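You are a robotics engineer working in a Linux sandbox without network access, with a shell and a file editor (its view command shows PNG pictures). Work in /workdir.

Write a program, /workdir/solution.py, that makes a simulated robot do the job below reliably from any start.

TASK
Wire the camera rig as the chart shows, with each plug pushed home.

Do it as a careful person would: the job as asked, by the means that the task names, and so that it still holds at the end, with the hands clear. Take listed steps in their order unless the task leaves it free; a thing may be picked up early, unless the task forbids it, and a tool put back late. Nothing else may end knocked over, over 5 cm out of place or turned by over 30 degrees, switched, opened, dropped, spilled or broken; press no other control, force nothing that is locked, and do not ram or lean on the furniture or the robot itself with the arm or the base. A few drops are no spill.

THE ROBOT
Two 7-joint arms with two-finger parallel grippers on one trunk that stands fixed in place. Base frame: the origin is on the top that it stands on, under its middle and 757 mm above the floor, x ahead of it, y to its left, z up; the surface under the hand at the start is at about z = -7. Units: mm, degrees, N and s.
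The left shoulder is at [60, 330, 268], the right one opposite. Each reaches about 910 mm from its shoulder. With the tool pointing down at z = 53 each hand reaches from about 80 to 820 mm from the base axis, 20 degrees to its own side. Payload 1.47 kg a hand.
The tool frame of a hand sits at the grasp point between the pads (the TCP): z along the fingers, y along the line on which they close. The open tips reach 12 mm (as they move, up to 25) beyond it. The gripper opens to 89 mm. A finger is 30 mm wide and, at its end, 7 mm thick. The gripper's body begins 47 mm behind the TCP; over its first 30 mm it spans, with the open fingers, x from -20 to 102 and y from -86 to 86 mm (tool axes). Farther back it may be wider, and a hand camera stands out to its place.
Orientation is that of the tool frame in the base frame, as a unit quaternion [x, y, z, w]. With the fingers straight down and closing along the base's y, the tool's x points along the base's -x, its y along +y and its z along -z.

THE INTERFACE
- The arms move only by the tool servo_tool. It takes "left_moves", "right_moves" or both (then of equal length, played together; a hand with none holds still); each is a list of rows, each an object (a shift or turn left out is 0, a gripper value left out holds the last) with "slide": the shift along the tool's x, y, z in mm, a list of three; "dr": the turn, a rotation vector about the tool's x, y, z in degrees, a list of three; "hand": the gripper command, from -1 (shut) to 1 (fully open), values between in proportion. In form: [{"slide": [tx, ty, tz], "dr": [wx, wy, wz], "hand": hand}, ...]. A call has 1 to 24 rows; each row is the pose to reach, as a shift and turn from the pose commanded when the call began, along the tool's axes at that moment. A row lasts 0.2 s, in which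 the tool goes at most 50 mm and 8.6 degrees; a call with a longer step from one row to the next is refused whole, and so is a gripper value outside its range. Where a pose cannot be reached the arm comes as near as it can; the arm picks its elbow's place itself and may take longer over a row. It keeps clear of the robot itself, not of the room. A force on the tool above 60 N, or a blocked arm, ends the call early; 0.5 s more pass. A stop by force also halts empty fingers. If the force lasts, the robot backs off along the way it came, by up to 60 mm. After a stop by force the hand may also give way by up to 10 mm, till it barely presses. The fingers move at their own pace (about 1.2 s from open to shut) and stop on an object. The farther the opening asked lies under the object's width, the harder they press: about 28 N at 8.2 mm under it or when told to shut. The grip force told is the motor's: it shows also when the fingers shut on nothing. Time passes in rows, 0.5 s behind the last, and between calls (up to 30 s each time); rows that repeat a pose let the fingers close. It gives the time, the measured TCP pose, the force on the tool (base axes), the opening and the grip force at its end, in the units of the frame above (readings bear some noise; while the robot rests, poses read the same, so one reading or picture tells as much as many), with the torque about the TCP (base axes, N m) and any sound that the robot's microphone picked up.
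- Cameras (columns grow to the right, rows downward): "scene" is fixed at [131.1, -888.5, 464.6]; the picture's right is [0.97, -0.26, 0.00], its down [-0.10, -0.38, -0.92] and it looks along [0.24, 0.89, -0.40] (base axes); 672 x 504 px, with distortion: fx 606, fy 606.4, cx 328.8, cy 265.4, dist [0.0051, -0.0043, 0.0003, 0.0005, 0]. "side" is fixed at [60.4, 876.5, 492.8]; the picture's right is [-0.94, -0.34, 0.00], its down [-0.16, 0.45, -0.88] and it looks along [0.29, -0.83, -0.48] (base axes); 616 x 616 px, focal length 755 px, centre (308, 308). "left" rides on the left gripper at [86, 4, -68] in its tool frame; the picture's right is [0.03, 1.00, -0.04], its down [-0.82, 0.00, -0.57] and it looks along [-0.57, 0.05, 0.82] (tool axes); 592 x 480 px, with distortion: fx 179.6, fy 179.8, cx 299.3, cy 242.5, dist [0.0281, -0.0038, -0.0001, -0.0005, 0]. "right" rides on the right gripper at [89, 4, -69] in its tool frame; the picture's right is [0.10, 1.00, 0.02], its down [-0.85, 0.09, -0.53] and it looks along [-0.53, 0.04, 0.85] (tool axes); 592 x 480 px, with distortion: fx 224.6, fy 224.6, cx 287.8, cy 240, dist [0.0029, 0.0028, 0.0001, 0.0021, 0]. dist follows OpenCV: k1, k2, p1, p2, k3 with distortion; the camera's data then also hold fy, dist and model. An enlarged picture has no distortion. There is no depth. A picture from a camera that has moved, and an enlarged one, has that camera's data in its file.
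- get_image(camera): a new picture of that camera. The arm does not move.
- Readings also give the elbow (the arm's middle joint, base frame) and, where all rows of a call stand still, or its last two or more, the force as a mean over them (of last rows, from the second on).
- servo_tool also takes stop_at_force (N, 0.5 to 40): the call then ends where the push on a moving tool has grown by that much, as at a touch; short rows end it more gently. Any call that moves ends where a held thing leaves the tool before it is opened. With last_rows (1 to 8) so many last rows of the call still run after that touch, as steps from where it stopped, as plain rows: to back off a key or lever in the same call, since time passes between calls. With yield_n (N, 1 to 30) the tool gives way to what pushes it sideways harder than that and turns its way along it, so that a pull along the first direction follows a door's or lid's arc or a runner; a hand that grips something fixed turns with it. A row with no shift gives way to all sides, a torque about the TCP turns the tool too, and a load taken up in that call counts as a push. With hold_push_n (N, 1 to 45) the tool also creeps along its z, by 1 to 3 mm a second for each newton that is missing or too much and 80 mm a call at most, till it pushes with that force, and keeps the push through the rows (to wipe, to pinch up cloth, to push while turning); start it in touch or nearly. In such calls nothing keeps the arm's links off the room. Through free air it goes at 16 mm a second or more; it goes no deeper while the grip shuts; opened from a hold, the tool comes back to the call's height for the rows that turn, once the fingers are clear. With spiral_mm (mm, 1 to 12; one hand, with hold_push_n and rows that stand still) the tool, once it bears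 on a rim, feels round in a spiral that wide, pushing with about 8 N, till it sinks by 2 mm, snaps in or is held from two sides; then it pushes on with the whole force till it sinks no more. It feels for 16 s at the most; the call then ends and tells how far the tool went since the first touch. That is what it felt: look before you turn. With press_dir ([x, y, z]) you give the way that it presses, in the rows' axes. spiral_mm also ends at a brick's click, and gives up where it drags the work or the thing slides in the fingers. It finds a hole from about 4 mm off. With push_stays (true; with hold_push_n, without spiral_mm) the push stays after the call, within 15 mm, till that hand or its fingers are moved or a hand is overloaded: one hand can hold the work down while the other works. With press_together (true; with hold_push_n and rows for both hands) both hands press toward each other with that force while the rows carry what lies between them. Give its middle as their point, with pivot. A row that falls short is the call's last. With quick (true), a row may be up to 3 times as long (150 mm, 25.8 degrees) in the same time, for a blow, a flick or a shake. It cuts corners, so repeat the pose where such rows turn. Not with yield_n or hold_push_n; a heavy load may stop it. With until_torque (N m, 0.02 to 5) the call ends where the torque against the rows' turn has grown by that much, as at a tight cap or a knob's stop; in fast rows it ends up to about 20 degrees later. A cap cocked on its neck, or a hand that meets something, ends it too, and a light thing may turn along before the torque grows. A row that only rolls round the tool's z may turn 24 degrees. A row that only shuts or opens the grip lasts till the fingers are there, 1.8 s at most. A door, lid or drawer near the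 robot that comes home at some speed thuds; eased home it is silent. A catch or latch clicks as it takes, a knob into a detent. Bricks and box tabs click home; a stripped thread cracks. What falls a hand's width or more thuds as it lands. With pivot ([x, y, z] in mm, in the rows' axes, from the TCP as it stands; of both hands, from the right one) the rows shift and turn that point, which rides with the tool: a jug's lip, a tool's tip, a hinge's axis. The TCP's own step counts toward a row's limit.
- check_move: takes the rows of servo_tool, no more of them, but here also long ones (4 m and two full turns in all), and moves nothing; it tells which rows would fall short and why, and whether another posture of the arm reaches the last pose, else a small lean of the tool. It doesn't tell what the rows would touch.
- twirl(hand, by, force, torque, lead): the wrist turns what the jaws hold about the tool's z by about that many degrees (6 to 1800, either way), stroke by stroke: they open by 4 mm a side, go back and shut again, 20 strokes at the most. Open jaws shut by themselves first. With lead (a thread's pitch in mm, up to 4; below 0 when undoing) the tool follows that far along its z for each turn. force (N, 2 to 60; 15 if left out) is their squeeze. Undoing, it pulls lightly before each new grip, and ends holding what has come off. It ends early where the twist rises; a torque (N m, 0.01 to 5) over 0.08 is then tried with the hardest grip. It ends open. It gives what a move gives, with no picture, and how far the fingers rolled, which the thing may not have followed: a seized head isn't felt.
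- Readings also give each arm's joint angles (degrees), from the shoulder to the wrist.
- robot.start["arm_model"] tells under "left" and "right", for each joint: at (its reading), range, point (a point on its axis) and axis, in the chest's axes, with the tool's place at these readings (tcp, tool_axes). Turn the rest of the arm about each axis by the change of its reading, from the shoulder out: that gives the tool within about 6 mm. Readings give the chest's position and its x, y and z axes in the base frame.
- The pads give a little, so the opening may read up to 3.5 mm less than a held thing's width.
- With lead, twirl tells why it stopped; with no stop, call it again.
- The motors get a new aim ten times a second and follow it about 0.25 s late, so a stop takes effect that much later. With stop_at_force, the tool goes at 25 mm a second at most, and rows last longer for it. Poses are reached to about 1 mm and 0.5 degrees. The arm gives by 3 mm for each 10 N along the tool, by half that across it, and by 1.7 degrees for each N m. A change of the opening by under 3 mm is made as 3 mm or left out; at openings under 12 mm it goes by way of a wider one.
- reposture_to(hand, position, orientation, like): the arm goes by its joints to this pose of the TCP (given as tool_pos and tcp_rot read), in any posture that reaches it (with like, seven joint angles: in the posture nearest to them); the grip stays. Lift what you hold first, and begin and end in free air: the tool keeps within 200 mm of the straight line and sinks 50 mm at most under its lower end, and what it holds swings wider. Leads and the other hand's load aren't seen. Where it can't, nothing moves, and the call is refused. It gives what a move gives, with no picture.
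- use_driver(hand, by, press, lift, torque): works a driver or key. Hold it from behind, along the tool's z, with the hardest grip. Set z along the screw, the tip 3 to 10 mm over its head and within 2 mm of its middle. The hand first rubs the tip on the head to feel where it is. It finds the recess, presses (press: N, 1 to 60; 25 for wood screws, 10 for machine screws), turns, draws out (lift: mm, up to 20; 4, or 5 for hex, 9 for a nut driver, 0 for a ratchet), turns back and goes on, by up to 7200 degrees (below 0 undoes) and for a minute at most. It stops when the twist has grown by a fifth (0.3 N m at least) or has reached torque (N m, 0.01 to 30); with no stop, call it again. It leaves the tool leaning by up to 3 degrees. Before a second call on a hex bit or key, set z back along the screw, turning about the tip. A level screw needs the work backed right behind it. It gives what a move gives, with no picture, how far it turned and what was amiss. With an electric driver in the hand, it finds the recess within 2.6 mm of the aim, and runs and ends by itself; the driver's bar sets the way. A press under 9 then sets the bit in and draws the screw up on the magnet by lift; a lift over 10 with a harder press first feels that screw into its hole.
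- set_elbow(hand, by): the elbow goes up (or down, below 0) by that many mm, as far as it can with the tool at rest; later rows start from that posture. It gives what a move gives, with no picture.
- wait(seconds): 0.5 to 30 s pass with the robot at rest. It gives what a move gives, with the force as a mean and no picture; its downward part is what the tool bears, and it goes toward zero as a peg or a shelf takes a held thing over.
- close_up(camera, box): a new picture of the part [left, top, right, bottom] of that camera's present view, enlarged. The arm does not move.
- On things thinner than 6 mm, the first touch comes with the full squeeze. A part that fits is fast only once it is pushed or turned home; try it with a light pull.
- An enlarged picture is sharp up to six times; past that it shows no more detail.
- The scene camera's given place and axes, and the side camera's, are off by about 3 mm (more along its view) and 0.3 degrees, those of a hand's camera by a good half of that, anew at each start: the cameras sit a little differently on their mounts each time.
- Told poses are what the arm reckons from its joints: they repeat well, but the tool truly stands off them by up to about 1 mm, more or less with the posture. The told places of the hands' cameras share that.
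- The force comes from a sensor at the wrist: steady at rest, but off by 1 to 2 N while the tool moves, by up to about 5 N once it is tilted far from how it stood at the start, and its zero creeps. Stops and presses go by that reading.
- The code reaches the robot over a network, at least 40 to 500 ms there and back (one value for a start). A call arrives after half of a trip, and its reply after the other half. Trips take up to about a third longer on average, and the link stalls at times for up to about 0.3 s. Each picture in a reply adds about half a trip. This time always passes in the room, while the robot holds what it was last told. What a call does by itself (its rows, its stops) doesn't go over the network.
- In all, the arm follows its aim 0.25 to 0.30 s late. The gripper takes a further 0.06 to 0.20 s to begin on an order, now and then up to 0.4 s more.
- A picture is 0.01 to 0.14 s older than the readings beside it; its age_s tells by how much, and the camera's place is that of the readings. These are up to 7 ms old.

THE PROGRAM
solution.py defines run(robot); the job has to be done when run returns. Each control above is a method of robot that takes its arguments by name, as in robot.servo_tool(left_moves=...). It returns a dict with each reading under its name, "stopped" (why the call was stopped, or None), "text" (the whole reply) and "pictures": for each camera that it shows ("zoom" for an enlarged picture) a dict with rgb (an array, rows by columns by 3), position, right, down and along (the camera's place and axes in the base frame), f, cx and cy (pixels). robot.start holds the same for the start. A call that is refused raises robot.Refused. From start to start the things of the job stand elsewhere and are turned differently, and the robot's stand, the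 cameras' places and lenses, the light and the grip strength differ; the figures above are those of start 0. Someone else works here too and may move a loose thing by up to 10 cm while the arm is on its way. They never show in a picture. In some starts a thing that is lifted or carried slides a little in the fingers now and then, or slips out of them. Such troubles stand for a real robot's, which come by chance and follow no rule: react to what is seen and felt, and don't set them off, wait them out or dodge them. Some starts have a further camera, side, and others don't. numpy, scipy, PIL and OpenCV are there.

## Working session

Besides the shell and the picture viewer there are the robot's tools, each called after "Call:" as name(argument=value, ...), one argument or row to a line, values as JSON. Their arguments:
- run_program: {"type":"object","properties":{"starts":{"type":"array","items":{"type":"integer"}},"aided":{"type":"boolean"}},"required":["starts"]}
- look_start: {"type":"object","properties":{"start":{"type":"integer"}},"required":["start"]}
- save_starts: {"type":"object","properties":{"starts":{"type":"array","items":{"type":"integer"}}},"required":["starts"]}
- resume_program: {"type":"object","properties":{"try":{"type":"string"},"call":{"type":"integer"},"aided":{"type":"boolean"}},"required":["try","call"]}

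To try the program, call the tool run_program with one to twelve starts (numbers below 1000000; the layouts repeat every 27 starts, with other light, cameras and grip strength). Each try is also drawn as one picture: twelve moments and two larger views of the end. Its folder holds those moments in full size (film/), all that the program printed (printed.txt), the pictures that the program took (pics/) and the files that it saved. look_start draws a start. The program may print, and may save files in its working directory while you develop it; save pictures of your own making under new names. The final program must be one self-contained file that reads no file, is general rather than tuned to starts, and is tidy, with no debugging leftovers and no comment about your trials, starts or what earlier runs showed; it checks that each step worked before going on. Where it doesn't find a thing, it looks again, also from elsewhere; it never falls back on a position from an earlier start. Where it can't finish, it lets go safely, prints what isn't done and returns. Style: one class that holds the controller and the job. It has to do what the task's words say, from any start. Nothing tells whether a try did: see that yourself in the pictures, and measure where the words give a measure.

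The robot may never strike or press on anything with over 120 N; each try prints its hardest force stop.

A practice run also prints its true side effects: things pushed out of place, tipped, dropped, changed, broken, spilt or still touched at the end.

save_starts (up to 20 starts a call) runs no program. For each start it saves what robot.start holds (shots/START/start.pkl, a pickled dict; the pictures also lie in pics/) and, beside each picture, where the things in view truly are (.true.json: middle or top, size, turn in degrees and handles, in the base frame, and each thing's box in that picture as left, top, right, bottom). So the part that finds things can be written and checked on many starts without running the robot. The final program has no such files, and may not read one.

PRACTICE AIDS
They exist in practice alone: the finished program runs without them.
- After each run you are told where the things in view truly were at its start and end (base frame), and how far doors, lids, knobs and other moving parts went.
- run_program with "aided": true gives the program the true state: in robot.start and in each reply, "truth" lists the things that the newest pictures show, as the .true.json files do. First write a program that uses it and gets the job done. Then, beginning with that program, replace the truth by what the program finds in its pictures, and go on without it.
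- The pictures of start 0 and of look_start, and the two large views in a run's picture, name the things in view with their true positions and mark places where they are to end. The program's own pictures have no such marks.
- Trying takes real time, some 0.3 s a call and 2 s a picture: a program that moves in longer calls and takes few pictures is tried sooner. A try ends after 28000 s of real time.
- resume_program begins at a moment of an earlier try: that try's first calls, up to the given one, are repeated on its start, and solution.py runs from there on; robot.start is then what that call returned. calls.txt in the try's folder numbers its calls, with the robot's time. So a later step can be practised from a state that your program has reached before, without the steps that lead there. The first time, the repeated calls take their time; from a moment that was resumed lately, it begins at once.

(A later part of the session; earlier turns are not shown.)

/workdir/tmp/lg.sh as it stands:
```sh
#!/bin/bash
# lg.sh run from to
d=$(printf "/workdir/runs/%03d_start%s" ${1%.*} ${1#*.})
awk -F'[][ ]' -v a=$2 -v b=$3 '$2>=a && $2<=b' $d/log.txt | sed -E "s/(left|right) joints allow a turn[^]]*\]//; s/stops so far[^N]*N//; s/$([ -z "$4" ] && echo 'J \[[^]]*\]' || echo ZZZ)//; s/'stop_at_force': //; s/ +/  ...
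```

```bash
cd /workdir && f() { tmp/lg.sh $1 $2 $3 | grep -E " \. |fit" | sed -E 's/^\[([0-9]+) [0-9]+\] \. [lr] [0-9]+ +/\1 /' | cut -c1-110; echo; }; f 16.25 207 223; f 16.19 121 136; f 16.20 238 250; python tmp/brief.py runs/016_start25 | sed -n 7,12p
```

```text
[207 363] fit look_in_hand [-1. -0. 1.3 0.1 -3.9 0. ] 0.74 true [-0. -0. -0.5 0.5 0.2]
208 {10.0} [416.6 -70.1 53.5] F [-0.8 -0.3 -0.1] w 18.4 28.2 
209 {4.0} [425.2 -70.7 53.5] F [0.6 -0.3 -0.7] w 18.4 27.8 stopped in row 12 FORCE
210 {'hold_push_n': 6.0 'spiral_mm': 4} [428.9 -72.4 53.8] F [-7.1 6.7 8.0] w 18.4 28.1 went: [2.6 -1.7 -0.1]
211 [428.8 -72.0 52.8] F [-10.5 8.4 7.0] w 18.4 27.9 
212 [429.5 -71.6 51.2] F [-14.4 8.0 7.5] w 18.4 28.2 
213 [430.6 -71.8 50.0] F [-17.9 8.7 5.8] w 18.4 27.5 
214 [432.9 -71.8 48.5] F [-19.1 8.6 4.9] w 18.4 27.7 
215 [434.8 -71.9 47.8] F [-19.9 9.1 5.1] w 18.4 28.3 
216 [436.4 -72.3 47.3] F [-22.2 9.0 6.3] w 18.4 27.3 
217 [437.9 -72.4 46.9] F [-25.9 9.0 9.2] w 18.4 27.7 
218 [438.2 -72.4 46.7] F [-30.5 8.3 10.5] w 18.4 27.4 
219 [438.1 -72.4 46.7] F [-22.1 7.8 8.4] w 18.4 28.3 
220 [437.9 -72.4 46.5] F [-18.2 7.4 9.6] w 18.4 28.4 
221 [437.9 -72.4 46.6] F [-13.7 8.5 7.5] w 18.4 28.1 
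222 [371.9 -71.7 49.2] F [-0.5 -0.2 0.1] w 18.4 27.2 
[223 399] fit look_in_hand [-6.5 0.3 0.9 0.1 4. -0.3] 0.82 true [-10.2 -0.3 3.9 -0.2 4. ]

121 {10.0} [482.6 325.0 47.0] F [0.0 0.1 -0.4] w 12.5 28.3 
[122 216] fit look_in_hand [-0.9 0. 1.2 -0.3 -2.6 -0. ] 0.91 true [-0.6 -0.2 0. -0.5 -0.7]
123 {10.0} [531.3 312.7 47.2] F [0.0 -0.2 -0.1] w 12.5 27.9 
124 {4.0} [537.4 310.6 47.0] F [-0.5 0.0 -0.7] w 12.5 27.8 stopped in row 11 FORCE
125 {'hold_push_n': 6.0 'spiral_mm': 4} [540.3 310.3 45.1] F [-0.9 -2.6 1.2] w 12.5 27.6 went: [3.0 -0.4 -2.0]
126 [540.3 310.1 45.0] F [-9.0 -0.7 2.7] w 12.5 28.0 
127 [540.4 310.1 44.8] F [-15.2 1.6 5.9] w 12.5 28.0 
128 [540.8 310.1 44.4] F [-20.8 2.7 5.1] w 12.5 28.0 
129 [541.2 309.9 43.5] F [-22.5 2.9 2.1] w 12.5 28.0 
130 [542.0 309.3 43.0] F [-27.9 4.6 3.9] w 12.5 27.5 
131 [543.0 309.5 42.5] F [-31.8 6.2 3.1] w 12.5 28.0 
132 [543.4 309.0 42.2] F [-33.5 5.5 2.9] w 12.5 27.2 
133 [545.0 309.1 42.1] F [-34.2 6.0 1.6] w 12.5 27.9 
134 [546.1 308.7 42.0] F [-34.4 6.2 1.5] w 12.5 27.4 
135 [548.1 308.1 41.7] F [-34.7 5.9 0.2] w 12.5 28.2 
136 [549.8 307.3 41.8] F [-34.8 6.4 0.2] w 12.5 28.0 

238 {10.0} [394.9 75.6 47.7] F [0.0 -0.1 0.3] w 12.3 25.5 
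[239 445] fit look_in_hand [-2.9 0.1 0.7 0. 0.8 -0. ] 0.96 true [-1.4 0.2 -1.7 0.7 4.2]
240 {10.0} [447.6 76.1 48.3] F [0.1 -0.1 0.1] w 12.3 26.1 
241 {4.0} [453.3 77.6 46.8] F [-0.5 0.7 0.0] w 12.3 25.9 stopped in row 12 FORCE
242 {'hold_push_n': 6.0 'spiral_mm': 4} [456.8 75.0 46.5] F [-8.0 2.0 9.3] w 12.3 25.9 went: [3.4 -2.4 -0.6]
243 [457.2 75.8 46.2] F [-9.9 2.0 9.7] w 12.3 25.7 
244 [457.4 76.2 45.0] F [-14.0 1.8 8.9] w 12.3 26.3 
245 [457.9 76.0 43.0] F [-17.2 1.4 8.4] w 12.3 26.1 
246 [458.6 75.9 41.2] F [-19.8 1.3 7.2] w 12.3 26.3 
247 [459.4 75.9 39.4] F [-21.8 2.2 5.3] w 12.3 25.9 
248 [459.6 75.8 38.4] F [-17.7 2.6 5.9] w 12.3 26.3 
249 [459.8 75.9 38.2] F [-15.1 2.5 7.1] w 12.3 26.0 
250 [459.9 75.7 38.0] F [-12.7 2.9 6.4] w 12.3 26.1 

118 yel(356,-264,-30) 1.32>FORCE c.83 R H(-1,1,-1).00 snap
140 yel(323,-333,-54) 1.31>LOAD CEL c.84 R H(-0,1,-1).97 P(13,-1,0) snap
159 whi(394,-12,11) 1.10>CAMERA B c.76 L159@0 R-out !carry !insert
179 whi(368,39,49) 1.11>USB 2 L-cord-out-reloc
196 whi(363,-39,6) 1.31>USB 2 c.87 L8@0 R H(-1,1,-4).74T(-0,-0,0) P(3,-2,0) !push H(-6,1,4).82T(-10,4,4) !insert
230 whi(377,-245,-46) 1.35>CAMERA B L1@0 R-cord-out-drag
```

```bash
cd /workdir && wc -l src/*.py && cat build.sh && cat src/c_job.py
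```

```text
  536 src/a_vision.py
  206 src/b_plan.py
  700 src/c_job.py
   99 src/z_debug.py
 1541 total
#!/bin/sh
cd /workdir
if [ "$1" = final ]; then cat src/a_*.py src/b_*.py src/c_*.py > solution.py; else cat src/a_*.py src/b_*.py src/c_*.py src/z_debug.py > solution.py; fi
python tmp/lint.py solution.py; wc -l solution.py


# ------------------------------------------------------------------------------------ the job

class RigWirer:
    """Drives the robot and does the job."""

    def __init__(self, robot):
        self.robot = robot
        self.reading = robot.start
        self.first_views = {hand: make_view(robot.start["pictures"][hand], *self.tool(hand)) for hand in HANDS}
        self.mounts = {hand: np.zeros(6) for hand in HANDS}
        self.origin, self.yaw, self.scale = np.zeros(3), 0.0, 1.0
        self.colours = ()
        self.sockets = []
        self.phantoms = []
        self.misses = []
        self.goes = 0
        self.snapped = False
        self.pops = 0

    # Readings and motion.

    def tool(self, hand):
        return (np.array(self.reading[f"{hand}_tool_pos"], float),
                Rotation.from_quat(self.reading[f"{hand}_tcp_rot"]).as_matrix())

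    def pose(self, hand):
        tcp, tool = self.tool(hand)
        wrist = heading(tcp[:2] - SHOULDER[hand]) + SIDE[hand] * (self.reading[f"{hand}_joint angles"][6] + 180)
        return wound(make_pose(tcp, *angles(tool @ FINGERS_DOWN)), wrist)

    def force(self, hand):
        """The force on the tool, in the rig's axes."""
        return np.array(self.reading[f"{hand}_ft_force"]) @ turn(self.yaw)

    def opening(self, hand):
        return self.reading[f"{hand}_gripper_width"]

    def is_holding(self, hand):
        return self.opening(hand) > 1.0 and self.reading[f"{hand}_gripper_force"] > 8.0

    def has(self, hand, *widths):
        """Whether the fingers have stopped on something of one of these widths."""
        return any(abs(self.opening(hand) - width * self.scale) < 1.8 for width in widths)

    def ask(self, control, **arguments):
        """Calls one of the robot's controls and listens for plugs that go home or come out."""
        reply = getattr(self.robot, control)(**arguments)
        sounds = " ".join(line for line in reply["text"].splitlines() if line.startswith("heard"))
        self.snapped = sounds.rfind("snap") > sounds.rfind("pop") or self.snapped
        self.pops += sounds.count("pop")
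        return reply

    def servo(self, hand, rows, **options):
        self.reading = self.ask("servo_tool", **{f"{hand}_moves": rows}, **options)

    def rows(self, hand, poses):
        tcp, tool = self.tool(hand)
        return [{"slide": ((pose[:3] - tcp) @ tool).tolist(),
                 "dr": Rotation.from_matrix(tool.T @ turn(*pose[3:]) @ FINGERS_DOWN).as_rotvec(degrees=True).tolist()}
                for pose in poses]

    def move(self, hand, *goals, pace=38.0, **options):
        """Goes through the goals and tells whether the hand got to the last one."""
        path = [self.pose(hand)]
        for goal in goals:
            path += waypoints(hand, path[-1], goal, pace)
        for first in range(1, len(path), 22):
            self.servo(hand, self.rows(hand, path[first:first + 22]), **options)
            off = self.pose(hand) - path[first:first + 22][-1]
            if self.reading["stopped"] or np.linalg.norm(off[:3]) > 4 or np.linalg.norm(off[3:]) > 1.0:
                return not self.reading["stopped"] and np.abs(self.pose(hand) - path[-1]).max() < 3
        return True

    def can_reach(self, hand, *poses):
        return "fall short" not in self.ask("check_move", **{f"{hand}_moves": self.rows(hand, poses)})["text"]

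    def set_fingers(self, hand, opening):
        self.servo(hand, [{"hand": float(np.clip(2 * opening / FULL_OPENING - 1, -1, 1))}])

    def travel(self, hand, goal):
        """Takes an empty hand over everything on the table to a pose."""
        start, high = self.pose(hand), self.origin[2] + HOVER_HEIGHT
        over = [at_height(pose, high) for pose in (start, goal) if pose[2] < high - 5]
        return self.move(hand, *over, goal)

    def park(self, hand):
        aside = make_pose([280, SIDE[hand] * 590, 280], SIDE[hand] * 60)
        if np.linalg.norm(self.pose(hand)[:3] - aside[:3]) > 20:
            self.travel(hand, aside)

    def bring(self, hand, goal):
        self.park(OTHER[hand])
        return self.travel(hand, goal)

    # Looking.

    def picture(self, hand, points=None):
        """A view from a hand's camera, enlarged on the points if any are given."""
        tcp, tool = self.tool(hand)
        if points is None:
            picture = self.ask("get_image", camera=hand)["pictures"][hand]
        else:
            first = self.first_views[hand]
            pixels = project(first, first.tcp + (points - tcp) @ tool @ first.tool.T)
            size = np.array(first.rgb.shape[1::-1]) - 1
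            low = np.clip(pixels.min(0), 0, size - 30)
            box = np.r_[low, np.clip(pixels.max(0), low + 30, size)].round().astype(int).tolist()
            picture = self.ask("close_up", camera=hand, box=box)["pictures"]["zoom"]
        return remount(make_view(picture, tcp, tool), self.mounts[hand])

    def from_rig(self, points):
        return self.origin + np.asarray(points, float) @ turn(self.yaw).T

    def in_rig(self, points):
        return (points - self.origin) @ turn(self.yaw)

    def rig_pose(self, depth, across, height, pitch=0.0):
        return make_pose(self.from_rig([depth, across, height]), self.yaw, pitch)

    def is_mat(self, points):
        """Which points lie on the free mat between the rig and the robot's feet."""
        x, beside_foot = points[..., 0], np.abs(np.abs(points[..., 1]) - SHOULDER["left"][1]) > 90
        return (self.in_rig(points)[..., 0] < -4) & ((x > 150) | beside_foot & (x > 40))

    def find_rig(self):
        """Finds the rig roughly, from high above."""
        for ahead, aside, height in ((440, 180, 350), (390, 150, 400), (480, 230, 380)):
            for hand in sorted(HANDS, key=lambda hand: SIDE[hand] * self.pose(hand)[1]):
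                self.move(hand, make_pose([ahead, SIDE[hand] * aside, height], 0, 10))
            score, origin, yaw = rough_rig([self.picture(hand) for hand in HANDS])
            if score > 0.7:
                self.origin, self.yaw = origin, yaw
                return True
        return False

    def calibrate(self, hand):
        """Finds how the hand's camera sits, from its open fingers against the mat."""
        for depth, across in ((-160, 240), (-130, 330), (-200, 170)):
            self.move(hand, self.rig_pose(depth, SIDE[hand] * across, 200, -20))
            tcp, tool = self.tool(hand)
            view = self.picture(hand, tcp + lattice([-17, 17], [-56, 56], [-20, 16]) @ tool.T)
            error = mount_error(view, self.opening(hand))
            if error is not None:
                self.mounts[hand] = error
                return

    def read_chart(self):
        """Reads which lead goes in which row, through the open fingers."""
        strip = np.array([[[80 + 0.35 * z, y, z] for y in span(16, 2)] for z in np.arange(380, 125, -1.5)])
        for depth, height in ((-90, 290), (-140, 250)):
            for hand in HANDS:
                self.bring(hand, self.rig_pose(depth, 0, height, 25))
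                points = self.from_rig(strip)
                self.colours = chart_colours(self.picture(hand, points.reshape(-1, 3)), points)
                if self.colours:
                    return True
        return False

    def face_views(self, hand, stands, across, back):
        """Views of a stretch of the rig's face from two places in front of it."""
        views = []
        for stand in stands:
            self.move(hand, self.rig_pose(-70 - back, SIDE[hand] * stand, 95 + back, 20))
            views.append(self.picture(hand, self.from_rig(lattice([0], SIDE[hand] * np.array(across), [5, 60]))))
        return views

    def measure_side(self, hand):
        """Measures the controller's sockets and those of the devices on this hand's side."""
        self.park(OTHER[hand])
        for back in (0, 15, 30):
            ports = fit_ports(self.face_views(hand, (-45, 65), (-130, 130), back), self.origin, self.yaw)
            if ports:
                break
        else:
            return
        self.origin, self.yaw, self.scale = ports.places.mean(0) - SOCKET_HEIGHT * UP, ports.yaw, ports.scale
        devices = {row: None for row, place in enumerate(DEVICE_PLACES) if SIDE[hand] * place > 0}
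        for back in (0, 15, 30):
            missing = [row for row, place in devices.items() if place is None]
            views = self.face_views(hand, (240 - back, 350), (170, 420), back) if missing else []
            for row in missing:
                guess = self.from_rig([0, DEVICE_PLACES[row], SOCKET_HEIGHT])
                devices[row] = fit_device_socket(views, guess, turn(self.yaw) * self.scale, SOCKET_KINDS[row])
        for row, place in devices.items():
            if place is not None:
                self.sockets += [Record(name=names[row], colour=self.colours[row], place=where, filled=False)
                                 for names, where in ((DEVICE_NAMES, place), (PORT_NAMES, ports.places[row]))]

    def overview(self, hand, aside=150.0, depth=-120.0):
        """A plan of the mat on this hand's side, without the plugs that are home."""
        middle = self.in_rig(np.array([self.from_rig([depth, 0, 0])[0], 0, 0]))[1]
        self.bring(hand, self.rig_pose(depth, middle + SIDE[hand] * aside, 380, -9))
        edges = middle + SIDE[hand] * np.array([[-170, 230], [190, 600]])
        views = [self.picture(hand, self.from_rig(lattice([depth - 220, depth + 110], across, [0]))) for across in edges]
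        plan = make_plan(views, self.origin + BODY_HEIGHT / 2 * UP, self.yaw, (depth - 280, 0),
                         (edges.min(), edges.max()), 0.8, self.is_mat)
        for socket in self.sockets:
            if socket.filled:
                erase(plan.shares[socket.colour], plan, flat(on_plan(plan, self.home_pose(socket))), -30, 20, 14)
        return plan

    def loose_plugs(self, plan, colour):
        """What looks like a lead's loose plugs in a plan, each with the run of its cord."""
        shunned = [plug.pose for plug in self.phantoms if plug.colour == colour]
        plugs = [plug for plug in find_plugs(plan, colour, self.scale)
                 if plug.score > 1.2 or all(distance(plug.pose, pose) > 12 for pose in shunned)]
        for plug in plugs:
            plug.cord = trace_cord(plug)
            plug.score -= 0.2 * ramp(len(plug.cord), 12, 4)
        return sorted(plugs, key=lambda plug: -plug.score)[:len(self.open_sockets(colour))]

    def hidden_plugs(self, plan, colour):
        """Stand-ins for a lead's loose plugs, at those ends of its cord that lead to no filled socket."""
        seated = [on_plan(plan, self.home_pose(socket)) for socket in self.filled_sockets(colour)]
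        ends = sorted(cord_ends(plan, colour), key=lambda end: -sum(distance(end.pose, pose) for pose in seated))
        return ends[:2 - len(seated)]

    def search(self, colour):
        """Looks from one place after another till a lead's loose plugs are found, or else an end of its cord."""
        sockets, plugs, plans = self.open_sockets(colour), [], []
        near = "left" if self.in_rig(sockets[0].place)[1] > 0 else "right"
        for aside, depth in ((150, -120), (40, -220), (380, -100)):
            for hand in (near, OTHER[near]):
                plans.append(self.overview(hand, aside, depth))
                for plug in self.loose_plugs(plans[-1], colour):
                    if all(distance(old.pose, plug.pose) > 11 or old.score < plug.score for old in plugs):
                        plugs = [old for old in plugs if distance(old.pose, plug.pose) > 11] + [plug]
                plugs = sorted(plugs, key=lambda plug: -plug.score)[:len(sockets)]
                if len(plugs) == len(sockets) and plugs[-1].score > 0.95:
                    return plugs
            if plugs:
                return plugs
        ends = [end for plan in plans for end in self.hidden_plugs(plan, colour)]
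        return sorted(ends, key=lambda end: -self.in_rig(end.pose[:3])[0] - CORD_STEP * len(end.cord))[:1]

    def view_of(self, hand, pose):
        return self.picture(hand, pose[:3] + lattice([-85, 60], [-50, 50], [0]) @ turn(pose[3]).T)

    def close_plan(self, view, pose):
        level = at_height(pose, self.origin[2] + BODY_HEIGHT / 2)
        return make_plan([view], level[:3], pose[3], (-100, 75), (-80, 80), 0.5, self.is_mat)

    def close_look(self, hand, plug):
        """The plug under the hand as it lies now, exactly and with what is round it; None if it isn't there."""
        views = [self.view_of(hand, plug.pose)]
        self.move(hand, min((shifted(self.pose(hand), left=side) for side in (-80, 80)),
                            key=lambda pose: strain(hand, pose) + self.in_rig(pose[:3])[0] / 200))
        views.append(self.view_of(hand, plug.pose))
        plan = self.close_plan(views[0], plug.pose)
        near = [other for other in find_plugs(plan, plug.colour, self.scale) if distance(other.pose, plug.pose) < 25]
        for guess in sorted(near, key=lambda other: distance(other.pose, plug.pose))[:1] + [plug]:
            fit = fit_loose_plug(views, PLUGS[plug.colour], self.scale, guess.pose)
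            if fit.seen > 0.3:
                if abs(fit.pose[4]) < 4 and fit.pose[2] < plan.corner[2] + 2.5:
                    fit.pose[:5] = on_plan(plan, fit.pose)[:5]
                exact = Record(colour=plug.colour, pose=fit.pose, plan=plan)
                exact.cord = trace_cord(exact)
                return exact
        return None

    def look_in_hand(self, way, kind):
        """The held plug's tip in the hand's axes, and its pitch; None if it doesn't sit well."""
        pose = self.pose(way.hand)
        axes = turn(*pose[3:])
        guess = make_pose(pose[:3] + axes @ way.middle, *pose[3:])
        view = self.picture(way.hand, guess[:3] + lattice([-40, 60], [-15, 15], [0]) @ axes.T)
        trials = lattice(span(14, 1), [0], span(4, 2), [0], span(33, 3), [0])
        trials[:, 2] += GRIP_BACK * np.sin(np.radians(trials[:, 4]))
        fit = fit_plug([view], kind, self.scale, guess, trials, np.array([4, 0.5, 1.6, 1, 8, 2]), held=True)
        middle, pitch = (fit.pose[:3] - pose[:3]) @ axes, fit.change[4]
        tip = middle + turn(*fit.change[3:])[:, 0] * (BODY_LENGTH / 2 + kind.pin) * self.scale
        well = fit.seen > 0.35 and -20 < pitch < 10 and 3 < middle[0] < 20 and self.has(way.hand, kind.width)
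        return Record(tip=tip, pitch=pitch) if well else None

    def gap(self, socket):
        """How far a plug stands out of its socket, as seen from above; None if it doesn't show."""
        home, kind = self.home_pose(socket), PLUGS[socket.colour]
< truncated lines 290-426 >
...)[:8]:
            if not self.bring(way.hand, at_height(way.grip, self.origin[2] + HOVER_HEIGHT)):
                continue
            if way.part == "cord":
                plan = self.close_plan(self.view_of(way.hand, shifted(way.grip, up=-TIP_REACH)), way.grip)
                found = find_cord(plan, plug.colour, flat(way.grip))
                if found is None:
                    continue
                exact, grip, width, wary = plug, self.cord_grip(found), CORD + 4, True
                cord = [flat(shifted(grip, ahead)) for ahead in span(20, 5)]
            else:
                exact = self.close_look(way.hand, plug)
                if exact is None:
                    break
                plan, cord, wary = exact.plan, exact.cord, is_overlaid(exact)
                if wary and not self.goes:
                    self.misses.append((way.part, exact.pose))
                    return None
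                grip = self.body_grip(exact.pose) if way.part == "body" else self.corner_grip(exact.pose)
                roll = np.radians(exact.pose[5]) * (not kind.round)
                width = (kind.width * abs(np.cos(roll)) + BODY_HEIGHT * abs(np.sin(roll))) * self.scale
            way.grip = wound(grip, way.grip[3])
            options = [option for option in landings(plan, exact, cord, way.grip, width, wary)
                       if self.clears_rig(*option)]
            if not options or not self.can_reach(way.hand, shifted(options[0][0], up=60), options[0][0], way.grip):
                continue
            if not self.grip(way, options, kind):
                self.misses.append((way.part, way.grip))
                return None
            if way.part != "cord":
                tcp, tool = self.tool(way.hand)
                way.middle = (exact.pose[:3] - tcp) @ tool @ FINGERS_DOWN * [1, 0, 1]
                start = FINGER_WIDTH / 2 - way.slide
                end = max(GRIP_BACK + BODY_LENGTH / 2 + kind.pin, start)
                crossed = covered(clutter(plan, exact, cord), plan, flat(way.grip), start, end, (-16, 16)) > 40
                way.back_out = kind.pin + 18 if crossed and way.part == "body" else 0
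                if not self.has(way.hand, kind.width):
                    way.direct, way.roll = False, -50 * np.sign(exact.pose[5])
            return way
        self.phantoms.append(plug)
        self.misses.append(("body", plug.pose))
        return None

    def land(self, hand, landing, opening):
        """Lowers the open fingers to a pose or till they touch something, and tells how much higher they stay."""
        self.set_fingers(hand, opening)
        high = self.pose(hand)[2] - landing[2]
        self.move(hand, *(shifted(landing, up=up) for up in (high, min(high, 60), 22)))
        self.move(hand, landing, pace=2.5, stop_at_force=TOUCH_FORCE)
        return max(0.0, self.pose(hand)[2] - landing[2])

    def grip(self, way, options, kind):
        """Puts the open fingers down where they can, slides them along the lead to the grip and shuts them."""
        hand = way.hand
        second = [option for option in options if distance(option[0], options[0][0]) > 18]
        for landing, opening in options[:1] + second[:1]:
            raised = self.land(hand, landing, opening)
            if raised > (3.0 if way.part == "cord" else 5.0):
                self.move(hand, shifted(landing, up=45))
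                continue
            way.slide = (way.grip - landing)[:3] @ turn(landing[3])[:, 0]
            if abs(way.slide) > 1:
                self.move(hand, shifted(landing, way.slide, up=raised), pace=5.0, stop_at_force=SNAG_FORCE)
            self.set_fingers(hand, 0)
            if self.has(hand, CORD) if way.part == "cord" else self.has(hand, kind.width, BODY_HEIGHT):
                return True
            break
        self.let_go(hand, max(opening, self.opening(hand) + 6))
        return False

    def let_go(self, hand, opening):
        """Opens the fingers and lifts them out of the leads, giving slack to a loop that is taut round them."""
        self.set_fingers(hand, opening)
        for limit in DRAG_FORCE * np.array([1, 1, 2, 3, 5]):
            out = self.pose(hand) - np.r_[20 * self.tool(hand)[1][:, 2], 0, 0, 0]
            self.move(hand, out, at_height(out, max(out[2], self.origin[2] + HOVER_HEIGHT)), pace=10.0,
                      stop_at_force=limit)
            if not self.reading["stopped"]:
                return
            room = np.clip(-self.in_rig(self.pose(hand)[:3])[0] - 60, 0, 30)
            self.move(hand, self.toward_rig(self.pose(hand), room), pace=10.0, stop_at_force=SNAG_FORCE)

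    def toward_rig(self, pose, way):
        return pose + np.r_[way * turn(self.yaw)[:, 0], 0, 0, 0]

    def off_rig(self, pose, room):
        """The pose drawn back from the rig so far that there is that much room ahead of it."""
        return self.toward_rig(pose, min(0, -self.in_rig(pose[:3])[0] - room))

    def draw_out(self, way, plug):
        """Slides a plug that was just gripped out from under cords and away from the rig."""
        start = self.pose(way.hand)
        lying = shifted(plug.pose, -way.back_out)
        goal = shifted(start + self.off_rig(lying, 70) - plug.pose, up=4)
        while strain(way.hand, goal) > 1 and distance(start, goal) > 2:
            goal = start + 0.7 * (goal - start)
        if distance(start, goal) > 2:
            self.move(way.hand, goal, pace=10.0, stop_at_force=DRAG_FORCE)

    def carry(self, hand, goal):
        """Takes what the hand holds over the other leads to a pose; gives up if the lead is caught."""
        high, rest = max(self.origin[2] + CARRY_HEIGHT, goal[2]), self.force(hand)
        for _ in range(3):
            if self.move(hand, at_height(self.pose(hand), high), at_height(goal, high), goal, pace=20.0,
                         stop_at_force=SNAG_FORCE):
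                return self.is_holding(hand)
            if not self.is_holding(hand) or np.linalg.norm(self.force(hand) - rest) > SNAG_FORCE:
                break
        return False

    def lay_down(self, hand, *places):
        """Puts what the hand holds on the mat, at the first of the places that the lead reaches, and lets go."""
        if self.is_holding(hand):
            any(self.carry(hand, shifted(place, up=12)) or not self.is_holding(hand) for place in places)
        if self.is_holding(hand):
            pose = self.off_rig(self.pose(hand), 75)
            self.move(hand, pose, shifted(self.on_mat(pose, WIDE_OPENING), up=1.5), pace=4.0, stop_at_force=SNAG_FORCE)
        self.let_go(hand, WIDE_OPENING)

    def push(self, hand, socket, line):
        """Pushes along a pose's line step by step, giving way to side forces, till the plug snaps home."""
        rest, axes = self.force(hand), turn(self.yaw)
        for _ in range(30):
            force, pose = self.force(hand) - rest, self.pose(hand)
            room = ((socket.place - hand_outline(pose, 0)[:35]) @ axes)[:, 0].min()
            astray = np.linalg.norm(((pose - line)[:3] @ axes)[1:]) > 7
            if self.snapped or -force[0] > PUSH_FORCE or room < 2.5 or astray or not self.is_holding(hand):
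                break
            step = np.clip(force * [0, 0.12, 0.3], -2, 2) + [3.0 if -force[0] < 30 else 2.0, 0, 0]
            self.servo(hand, self.rows(hand, [make_pose(pose[:3] + axes @ step, *line[3:])]))
        for _ in range(3):
            force = self.force(hand) - rest
            if np.linalg.norm(force) > 6:
                step = force * [0.22, 0.12, 0.25] + [0, 0, 0.08 * force[0]]
                self.servo(hand, self.rows(hand, [make_pose(self.pose(hand)[:3] + axes @ step, *line[3:])]))
        return self.snapped

    def insert(self, way, socket):
        """Brings the held plug to the socket, feels it in and pushes till it snaps."""
        hand, kind, seat = way.hand, PLUGS[socket.colour], self.seat_pose(socket, way.grip)
        stages = [shifted(seat, -kind.pin - back) for back in (55, 45, 35, 25, 15)]
        stage = next((pose for pose in stages if stretch(hand, pose) > REACH[0]), stages[-1])
        if not self.carry(hand, stage):
            return False
        for _ in range(3):
            held = self.look_in_hand(way, kind)
            if held is None:
                return False
            pitch = max(-held.pitch, -6) if not -7 < held.pitch < 3 else 0.0
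            mouth = make_pose(socket.place - turn(seat[3], pitch) @ held.tip, seat[3], pitch)
            self.move(hand, shifted(mouth, -6), pace=10.0, stop_at_force=SNAG_FORCE)
            if not self.move(hand, shifted(mouth, -4), shifted(mouth, 5), pace=1.0, stop_at_force=TOUCH_FORCE):
                inward = turn(self.yaw)[:, 0] @ self.tool(hand)[1]
                self.servo(hand, [{}] * 3, hold_push_n=DRAG_FORCE, spiral_mm=4, press_dir=inward.tolist())
            if self.push(hand, socket, mouth):
                return True
            self.move(hand, shifted(self.pose(hand), -kind.pin - 5), stage, pace=5.0)
        return False

    def plug_in(self, plug, socket):
        """One go at bringing a loose plug home, or else to a place from which that can be done."""
        self.snapped = False
        way = self.fetch(plug, socket)
        if way is None:
            return
        if way.drag:
            self.move(way.hand, shifted(self.free_place(way, plug, socket).pose, up=9), pace=10.0,
                      stop_at_force=DRAG_FORCE)
            self.let_go(way.hand, 20)
            return
        self.draw_out(way, plug)
        start = self.pose(way.hand)
        if way.direct and self.insert(way, socket):
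            socket.filled = True
            self.let_go(way.hand, PLUGS[plug.colour].width + 10)
            return
        self.lay_down(way.hand, self.free_place(way, plug, socket).pose, start)
        if way.direct:
            self.misses.append((way.part, self.pose(way.hand)))

    def press_home(self, socket, gap):
        """Feels whether a plug is still in its socket and pushes it; True if it was found loose or gone."""
        (hand, seat), width = self.hand_for(socket), PLUGS[socket.colour].width
        grip, self.snapped = shifted(seat, -max(gap, 0)), False
        self.bring(hand, at_height(grip, self.origin[2] + HOVER_HEIGHT))
        self.set_fingers(hand, width + 10)
        self.move(hand, shifted(grip, up=30))
        self.move(hand, grip, pace=3.0, stop_at_force=DRAG_FORCE)
        if self.pose(hand)[2] < grip[2] + 4:
            self.set_fingers(hand, 0)
            socket.filled = self.opening(hand) > width - 4
            if self.has(hand, width):
                self.push(hand, socket, grip)
        self.let_go(hand, width + 10)
        return self.snapped or not socket.filled

    def check_plugs(self):
        """Looks at each plug that went home, and feels for those that may have come loose."""
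        gaps = [(self.gap(socket), socket) for socket in sorted(self.sockets, key=lambda socket: socket.place[1])
                if socket.filled]
        for gap, socket in sorted(gaps, key=lambda pair: -np.inf if pair[0] is None else -pair[0]):
            if gap is None or gap > 4 or self.pops > 0:
                self.pops -= self.press_home(socket, gap or 0.0)
        self.pops = 0

    # The job.

    def next_move(self, plugs, sockets):
        """The plug to take next and its socket, so that the lead is spread out and not crossed."""
        if len(plugs) < 2:
            return plugs[0], min(sockets, key=lambda socket: distance(socket.place, plugs[0].pose))
        right, left = plugs[::-1] if is_left_end(*plugs) else plugs

        def cost(plug, socket, other, side):
            apart = side * (self.in_rig(socket.place) - self.in_rig(other.pose[:3]))[1]
            effort = min((way.cost for way in self.ways_to_take(plug, socket)), default=30)
            doubt = 150 * ramp(plug.score, 1.05, 0.8)
            return 12 * effort + doubt - min(apart, 130) + 0.2 * max(0, distance(socket.place, other.pose) - 250)

        moves = sorted([(right, sockets[0], left, -1), (left, sockets[1], right, 1)], key=lambda move: cost(*move))
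        return moves[self.goes in (3, 4)][:2]

    def wire(self, colour):
        """Brings both plugs of a lead home, in a few goes each."""
        self.phantoms, self.misses, self.goes = [], [], 0
        while self.goes < 7 and self.open_sockets(colour):
            plugs = self.search(colour)
            if not plugs:
                return
            plug, socket = self.next_move(plugs, self.open_sockets(colour))
            self.plug_in(plug, socket)
            self.goes = 0 if socket.filled and not self.pops else self.goes + 1
            if self.pops:
                self.check_plugs()

    def choose_order(self):
        plans = [self.overview(hand) for hand in HANDS[::-1]]
        loops, plugs = {}, {}
        for device, port in zip(self.sockets[::2], self.sockets[1::2]):
            loops[device.colour] = hanging_loop((device.place, port.place), turn(self.yaw)[:, 0])
            plugs[device.colour] = max((self.loose_plugs(plan, device.colour) for plan in plans), key=len)
        return lead_order(loops, plugs)

    def survey(self):
        """Finds the rig, reads the chart and measures the sockets."""
        if self.find_rig():
            for hand in HANDS:
                self.calibrate(hand)
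            for hand in HANDS if self.read_chart() else ():
                self.measure_side(hand)

    def clear_hands(self):
        """Puts down whatever the hands hold and takes them aside."""
        for hand in HANDS:
            if self.is_holding(hand) and not self.snapped:
                self.lay_down(hand)
            elif self.pose(hand)[2] < self.origin[2] + CARRY_HEIGHT:
                self.let_go(hand, self.opening(hand) + 10)
            self.park(hand)

    def guarded(self, step, *arguments):
        """Does a step of the job; if the robot refuses it or a picture makes no sense, it clears the hands."""
        try:
            return step(*arguments)
        except (self.robot.Refused, ArithmeticError, LookupError, ValueError, cv2.error) as error:
            print(f"A step was broken off: {error}")
            return None if step == self.clear_hands else self.guarded(self.clear_hands)

    def run(self):
        self.guarded(self.survey)
        order = (self.guarded(self.choose_order) or self.colours) if self.sockets else ()
        for _ in range(4):
            for colour in order:
                self.guarded(self.wire, colour)
            self.guarded(self.check_plugs)
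            if all(socket.filled for socket in self.sockets):
                break
        self.guarded(self.clear_hands)
        done = [socket.name for socket in self.sockets if socket.filled]
        missing = [name for name in DEVICE_NAMES + PORT_NAMES if name not in done]
        print(f"Not done: no plug is home in {', '.join(missing)}." if missing else "All twelve plugs are home.")


def run(robot):
    RigWirer(robot).run()
```

```bash
cd /workdir && cat src/b_plan.py
```

```text
def fit_loose_plug(views, kind, scale, guess):
    """The pose of a plug that may lie raised, tilted or rolled, from one view behind and one beside it."""
    level = fit_plug(views[:1], kind, scale, guess, lattice(span(9, 1), span(3, 1), [0], span(6, 2), [0], [0]),
                     np.array([5, 3, 0.1, 5, 0.1, 0.1]))
    to_eye = (views[0].position - level.pose[:3]) @ turn(level.pose[3])
    fits = []
    for roll in (0,) if kind.round else (0, 30, -30, 60, -60, 90):
        trials = lattice(span(1.5, 1.5), span(2.4, 1.2), np.arange(0, 22, 3), [0], span(30, 6), [roll])
        trials[:, :2] += np.outer(trials[:, 2], to_eye[:2] / to_eye[2])
        fits.append(fit_plug(views, kind, scale, level.pose, trials, np.array([15, 8, 10, 5, 15, 60])))
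        if fits[-1].seen > 0.75:
            break
    return max(fits, key=lambda fit: fit.seen - 0.03 * (abs(fit.pose[5]) > 20))


def follow(plan, share, start, length):
    """Poses (x, y, heading) along a cord, backward from a start, as far as it shows."""
    bends, behind = span(24, 3.0), lattice(-CORD_STEP * np.arange(0.5, 4.1, 0.5), [0])
    path, lost = [start], 0
    while len(path) * CORD_STEP < length and lost < 4:
        trials = path[-1] + lattice([0], [0], bends)
        support = read(share, cells(plan, placed(trials, behind))) @ np.linspace(0.22, 0.03, len(behind))
        best = (support - 0.002 * np.abs(bends)).argmax()
        lost = lost + 1 if support[best] < 0.2 else 0
        path.append(np.r_[placed(trials[best], behind)[1], trials[best, 2]])
    return np.array(path[:len(path) - lost])


def trace_cord(plug):
    """Poses (x, y, heading toward the plug) along the half of a cord that is next to a plug."""
    share = cv2.GaussianBlur(plug.plan.shares[plug.colour], (0, 0), 1.0 / plug.plan.step)
    start = shifted(on_plan(plug.plan, plug.pose), -BODY_LENGTH / 2 - BOOT_LENGTH)
    return follow(plug.plan, share, flat(start), CORD_LENGTH / 2)


def cord_ends(plan, colour):
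    """The two ends of the longest run of a cord in a plan, as stand-ins for plugs that don't show."""
    share = cv2.GaussianBlur(plan.shares[colour], (0, 0), 1.0 / plan.step)
    seeds, longest, about = plan.points[share > 0.7][:, :2], [], [0, 0, 180]
    for seed in seeds[::len(seeds) // 30 + 1]:
        trials = np.r_[seed, 0] + lattice([0], [0], np.arange(0, 180, 6))
        start = trials[read(share, cells(plan, placed(trials, lattice(span(14, 2), [0])))).sum(1).argmax()]
        run = np.vstack([follow(plan, share, start + about, CORD_LENGTH)[:0:-1] - about,
                         follow(plan, share, start, CORD_LENGTH)])
        longest = max(longest, run, key=len)
    return [Record(colour=colour, pose=make_pose([*run[0, :2], plan.corner[2]], wrap(run[0, 2])), score=0.0,
                   plan=plan, cord=run[5:45]) for run in ((longest, longest[::-1] + about) if len(longest) > 15 else ())]


def buried(plug):
    """How far behind a plug's middle its lead runs under other ones."""
    plan, pose = plug.plan, on_plan(plug.plan, plug.pose)
    others = np.max([share for colour, share in plan.shares.items() if colour != plug.colour], axis=0)
    hidden = cv2.blur(others - plan.shares[plug.colour], [int(2.5 / plan.step)] * 2)
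    body = np.arange(2 - BODY_LENGTH / 2, BODY_LENGTH / 2 + BOOT_LENGTH, 2.0)
    half_widths = np.where(body < BODY_LENGTH / 2 - 1, PLUGS[plug.colour].width / 2 - 2.5, 0)
    points = [placed(flat(pose), lattice([-back], np.linspace(-half, half, 5))) for back, half in zip(body, half_widths)]
    points += list(placed(plug.cord[:28], lattice(span(2, 1), [0])))
    behind = np.r_[body, BODY_LENGTH / 2 + BOOT_LENGTH + CORD_STEP * np.arange(len(points) - len(body))]
    return behind[read(hidden, cells(plan, np.array(points))).max(1) > 0.3]


def is_overlaid(plug):
    """Whether another lead lies over a plug where the fingers would take it."""
    return np.count_nonzero(np.abs(buried(plug) - GRIP_BACK) < FINGER_WIDTH / 2 + 2) > 0


def find_cord(plan, colour, guess):
    """The stretch of a cord (x, y, heading) that lies nearest to a guess; None if there is none."""
    offsets = lattice(span(12, 0.5), span(20, 4))
    trials = np.c_[placed(guess, offsets[:, :1] * [0, 1]), guess[2] + offsets[:, 1]]
    support = read(plan.shares[colour], cells(plan, placed(trials, lattice(span(14, 2), span(2, 1))))).mean(1)
    best = (support - np.abs(offsets) @ [0.01, 0.002]).argmax()
    return trials[best] if support[best] > 0.45 else None


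def on_plan(plan, pose):
    """The pose at which a thing shows in a plan, if it stands higher than the plan's level."""
    ray = pose[:3] - plan.eye
    return make_pose(plan.eye + ray * (plan.corner[2] - plan.eye[2]) / ray[2], pose[3])


def is_left_end(plug, other):
    """Whether a plug is the left one once its lead is laid as a plain U that opens toward the rig."""
    mine, theirs = (cord[:26][-1] for cord in (plug.cord, other.cord))
    chord = heading(theirs - mine)
    return mine[2] - theirs[2] + wrap(chord - mine[2] - 180) + wrap(theirs[2] - chord) > 0


# ----------------------------------------------------------------------------------- planning

def stretch(hand, pose):
    return float(np.linalg.norm(pose[:2] - SHOULDER[hand]))


def strain(hand, pose):
    """0 for a pose that the arm takes with ease, growing to 1 at the limits of its reach and twist."""
    twist = SIDE[hand] * (pose[3] - heading(pose[:2] - SHOULDER[hand]))
    lean = pose[4] * np.cos(np.radians(twist))
    radius = stretch(hand, pose) - lean * (5.0 if lean > 0 else 2.5)
    return max(0.0, 1 - min((twist - TWIST[0]) / 25, (TWIST[1] - twist) / 25,
                            (radius - REACH[0]) / 25, (REACH[1] - radius) / 120,
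                            (stretch(OTHER[hand], pose) - ARM_ROOM) / 25))


def wound(pose, like):
    """The pose with so many whole turns added that its yaw comes nearest to like."""
    return np.r_[pose[:3], wrap(pose[3], like), pose[4:]]


def holds(pose):
    """Each hand that can take a pose, with the pose as that hand's wrist would be wound."""
    ways = [(hand, wound(pose, SIDE[hand] * like)) for hand in HANDS for like in (0, 360)]
    return [(hand, way) for hand, way in ways if strain(hand, way) <= 1]


def waypoints(hand, start, goal, pace):
    """Poses from start to goal, a row apart, on a line that bends round the shoulder."""
    way = goal - start
    count = int(max(np.linalg.norm(way[:3]) / pace, np.linalg.norm(way[3:]) / 7.0)) + 1
    poses = start + np.outer(np.arange(1, count + 1) / count, way)
    least = min(stretch(hand, start), stretch(hand, goal), REACH[0] + 30)
    for pose in poses:
        pose[:2] = SHOULDER[hand] + (pose[:2] - SHOULDER[hand]) * np.clip(least / stretch(hand, pose), 1, 1.3)
    return list(poses)


def hand_outline(pose, opening):
    """Points on the underside of the fingers, the gripper and its camera at a pose."""
    half, edge = opening / 2, FINGER_WIDTH / 2
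    levels = [(-edge, edge, half + FINGER_THICKNESS, 0), (-edge, edge, half + 12, 15), (-edge, edge, half + 20, 30),
              (-edge, edge, 48, 45), (-edge, edge, 64, 60), (-22, 22, 52, 72), (-38, 38, 52, 105),
              (0, 62, 18, 98), (-112, 0, 22, 88)]
    points = np.concatenate([lattice(np.linspace(back, front, 5), np.linspace(-side, side, 7), [height - TIP_REACH])
                             for back, front, side, height in levels])
    return pose[:3] + points @ turn(*pose[3:]).T


def clutter(plan, plug, cord=()):
    """An image of the plan that is 1 on all leads, but for one plug and the given poses of its cord."""
    own, kind = plan.shares[plug.colour].copy(), PLUGS[plug.colour]
    pose, end = flat(on_plan(plan, plug.pose)), BODY_LENGTH / 2 + 3
    erase(own, plan, pose, -end, end, kind.width / 2 + 1.5)
    erase(own, plan, pose, -end - BOOT_LENGTH, 0, 5.0)
    for stretch_of_cord in cord:
        erase(own, plan, stretch_of_cord, -4, 4, CORD / 2 + 1.2)
    others = np.max([share for colour, share in plan.shares.items() if colour != plug.colour], axis=0)
    erase(others, plan, pose, end - 5, end + kind.pin, kind.hole[0] / 2 + 1.0)
    return np.maximum(own, cv2.morphologyEx(others, cv2.MORPH_OPEN, np.ones([int(2.5 / plan.step)] * 2)))


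def covered(image, plan, poses, back, front, sides, step=1.0):
    """The area that is set in an image of the plan, within a rectangle at each of the poses."""
    points = lattice(np.arange(back, front + 0.1, step), np.arange(min(sides), max(sides) + 0.1, step))
    return step * step * read(image, cells(plan, placed(poses, points))).sum(-1)


def landings(plan, plug, cord, grip, width, wary):
    """Ways to put the open fingers down at a grip, or to slide them to a plug, as (pose, opening), best first.

    They keep off other plugs and the plug's own cord; if wary, off other cords too.
    """
    strangers = clutter(plan, plug, cord)
    own, block = clutter(plan, plug) - strangers, np.ones([int(7 / plan.step)] * 2)
    bulk = cv2.blur(cv2.dilate(cv2.morphologyEx(strangers, cv2.MORPH_OPEN, block), block), block.shape)
    obstacles, ways, reach = bulk + strangers * (1.0 if wary else 0.15), [], FINGER_WIDTH / 2 + 2
    for ahead, *gaps in lattice(np.arange(-55, 46, 5) if width > 2 * CORD else [0], [2.0, 4.5], [2.0, 4.5]):
        pose, inner = flat(shifted(grip, ahead)), width / 2 + np.array(gaps)
        cost = max(0.8 * ahead, -0.3 * ahead) + 12 * (ahead != 0) + 2 * (9 - sum(gaps))
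        cost += covered(strangers, plan, pose, -reach, reach, inner * [1, -1]) * (1.0 if wary else 0.1)
        for sides in (inner[:, None] + [-1, FINGER_THICKNESS + 1]) * [[1], [-1]]:
            cost += covered(obstacles, plan, pose, -reach, reach, sides)
            cost += covered(own, plan, pose, -reach, max(0, -ahead), sides)
        ways.append((cost, shifted(grip, ahead, (gaps[0] - gaps[1]) / 2), inner.sum()))
    return [way[1:] for way in sorted(ways, key=lambda way: way[0])]


def hanging_loop(ends, ahead):
    """About where a lead comes to lie that is plugged in at both ends, as points seen from above."""
    sag = 290 - 0.5 * np.linalg.norm(ends[0] - ends[1])
    t = np.linspace(0, 1, 60)[:, None]
    loop = ends[0] + (ends[1] - ends[0]) * t * t * (3 - 2 * t) - ahead * (42 + 3 * sag * t * (1 - t))
    return np.vstack([ends[0], loop, ends[1]])[:, :2]


def harm(loop, plugs, others):
    """How much it covers, sweeps and drags another lead if a lead is first brought from plugs to loop."""
    swept = cv2.convexHull(np.vstack([loop] + [plug.cord[:, :2] for plug in plugs]).astype(np.float32))
    cost = 0.0
    for other in others:
        inside = ramp(np.array([cv2.pointPolygonTest(swept, point[:2].tolist(), True) for point in other.cord]), -25, 10)
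        cost += 0.5 * inside[0] + 0.3 * inside.mean() + ramp(np.linalg.norm(loop - other.pose[:2], axis=1).min(), 50, 15)
    for plug in plugs if others else []:
        along = cells(plug.plan, placed(plug.cord, lattice(span(2, 1), [0])))
        hidden = read(plug.plan.shares[others[0].colour], along) * (1 - read(plug.plan.shares[plug.colour], along))
        cost += 0.7 * ramp(hidden.sum(), 1.5, 4)
    return cost


def lead_order(loops, plugs):
    """The order of the leads in which the earlier ones upset the later ones least; slack ones first."""
    costs = {(first, later): harm(loops[first], plugs[first], plugs[later])
             + np.linalg.norm(loops[first][0] - loops[first][-1]) / 300 for first, later in permutations(loops, 2)}
    return min(permutations(loops), key=lambda order: sum(costs[pair] for pair in combinations(order, 2)))
```

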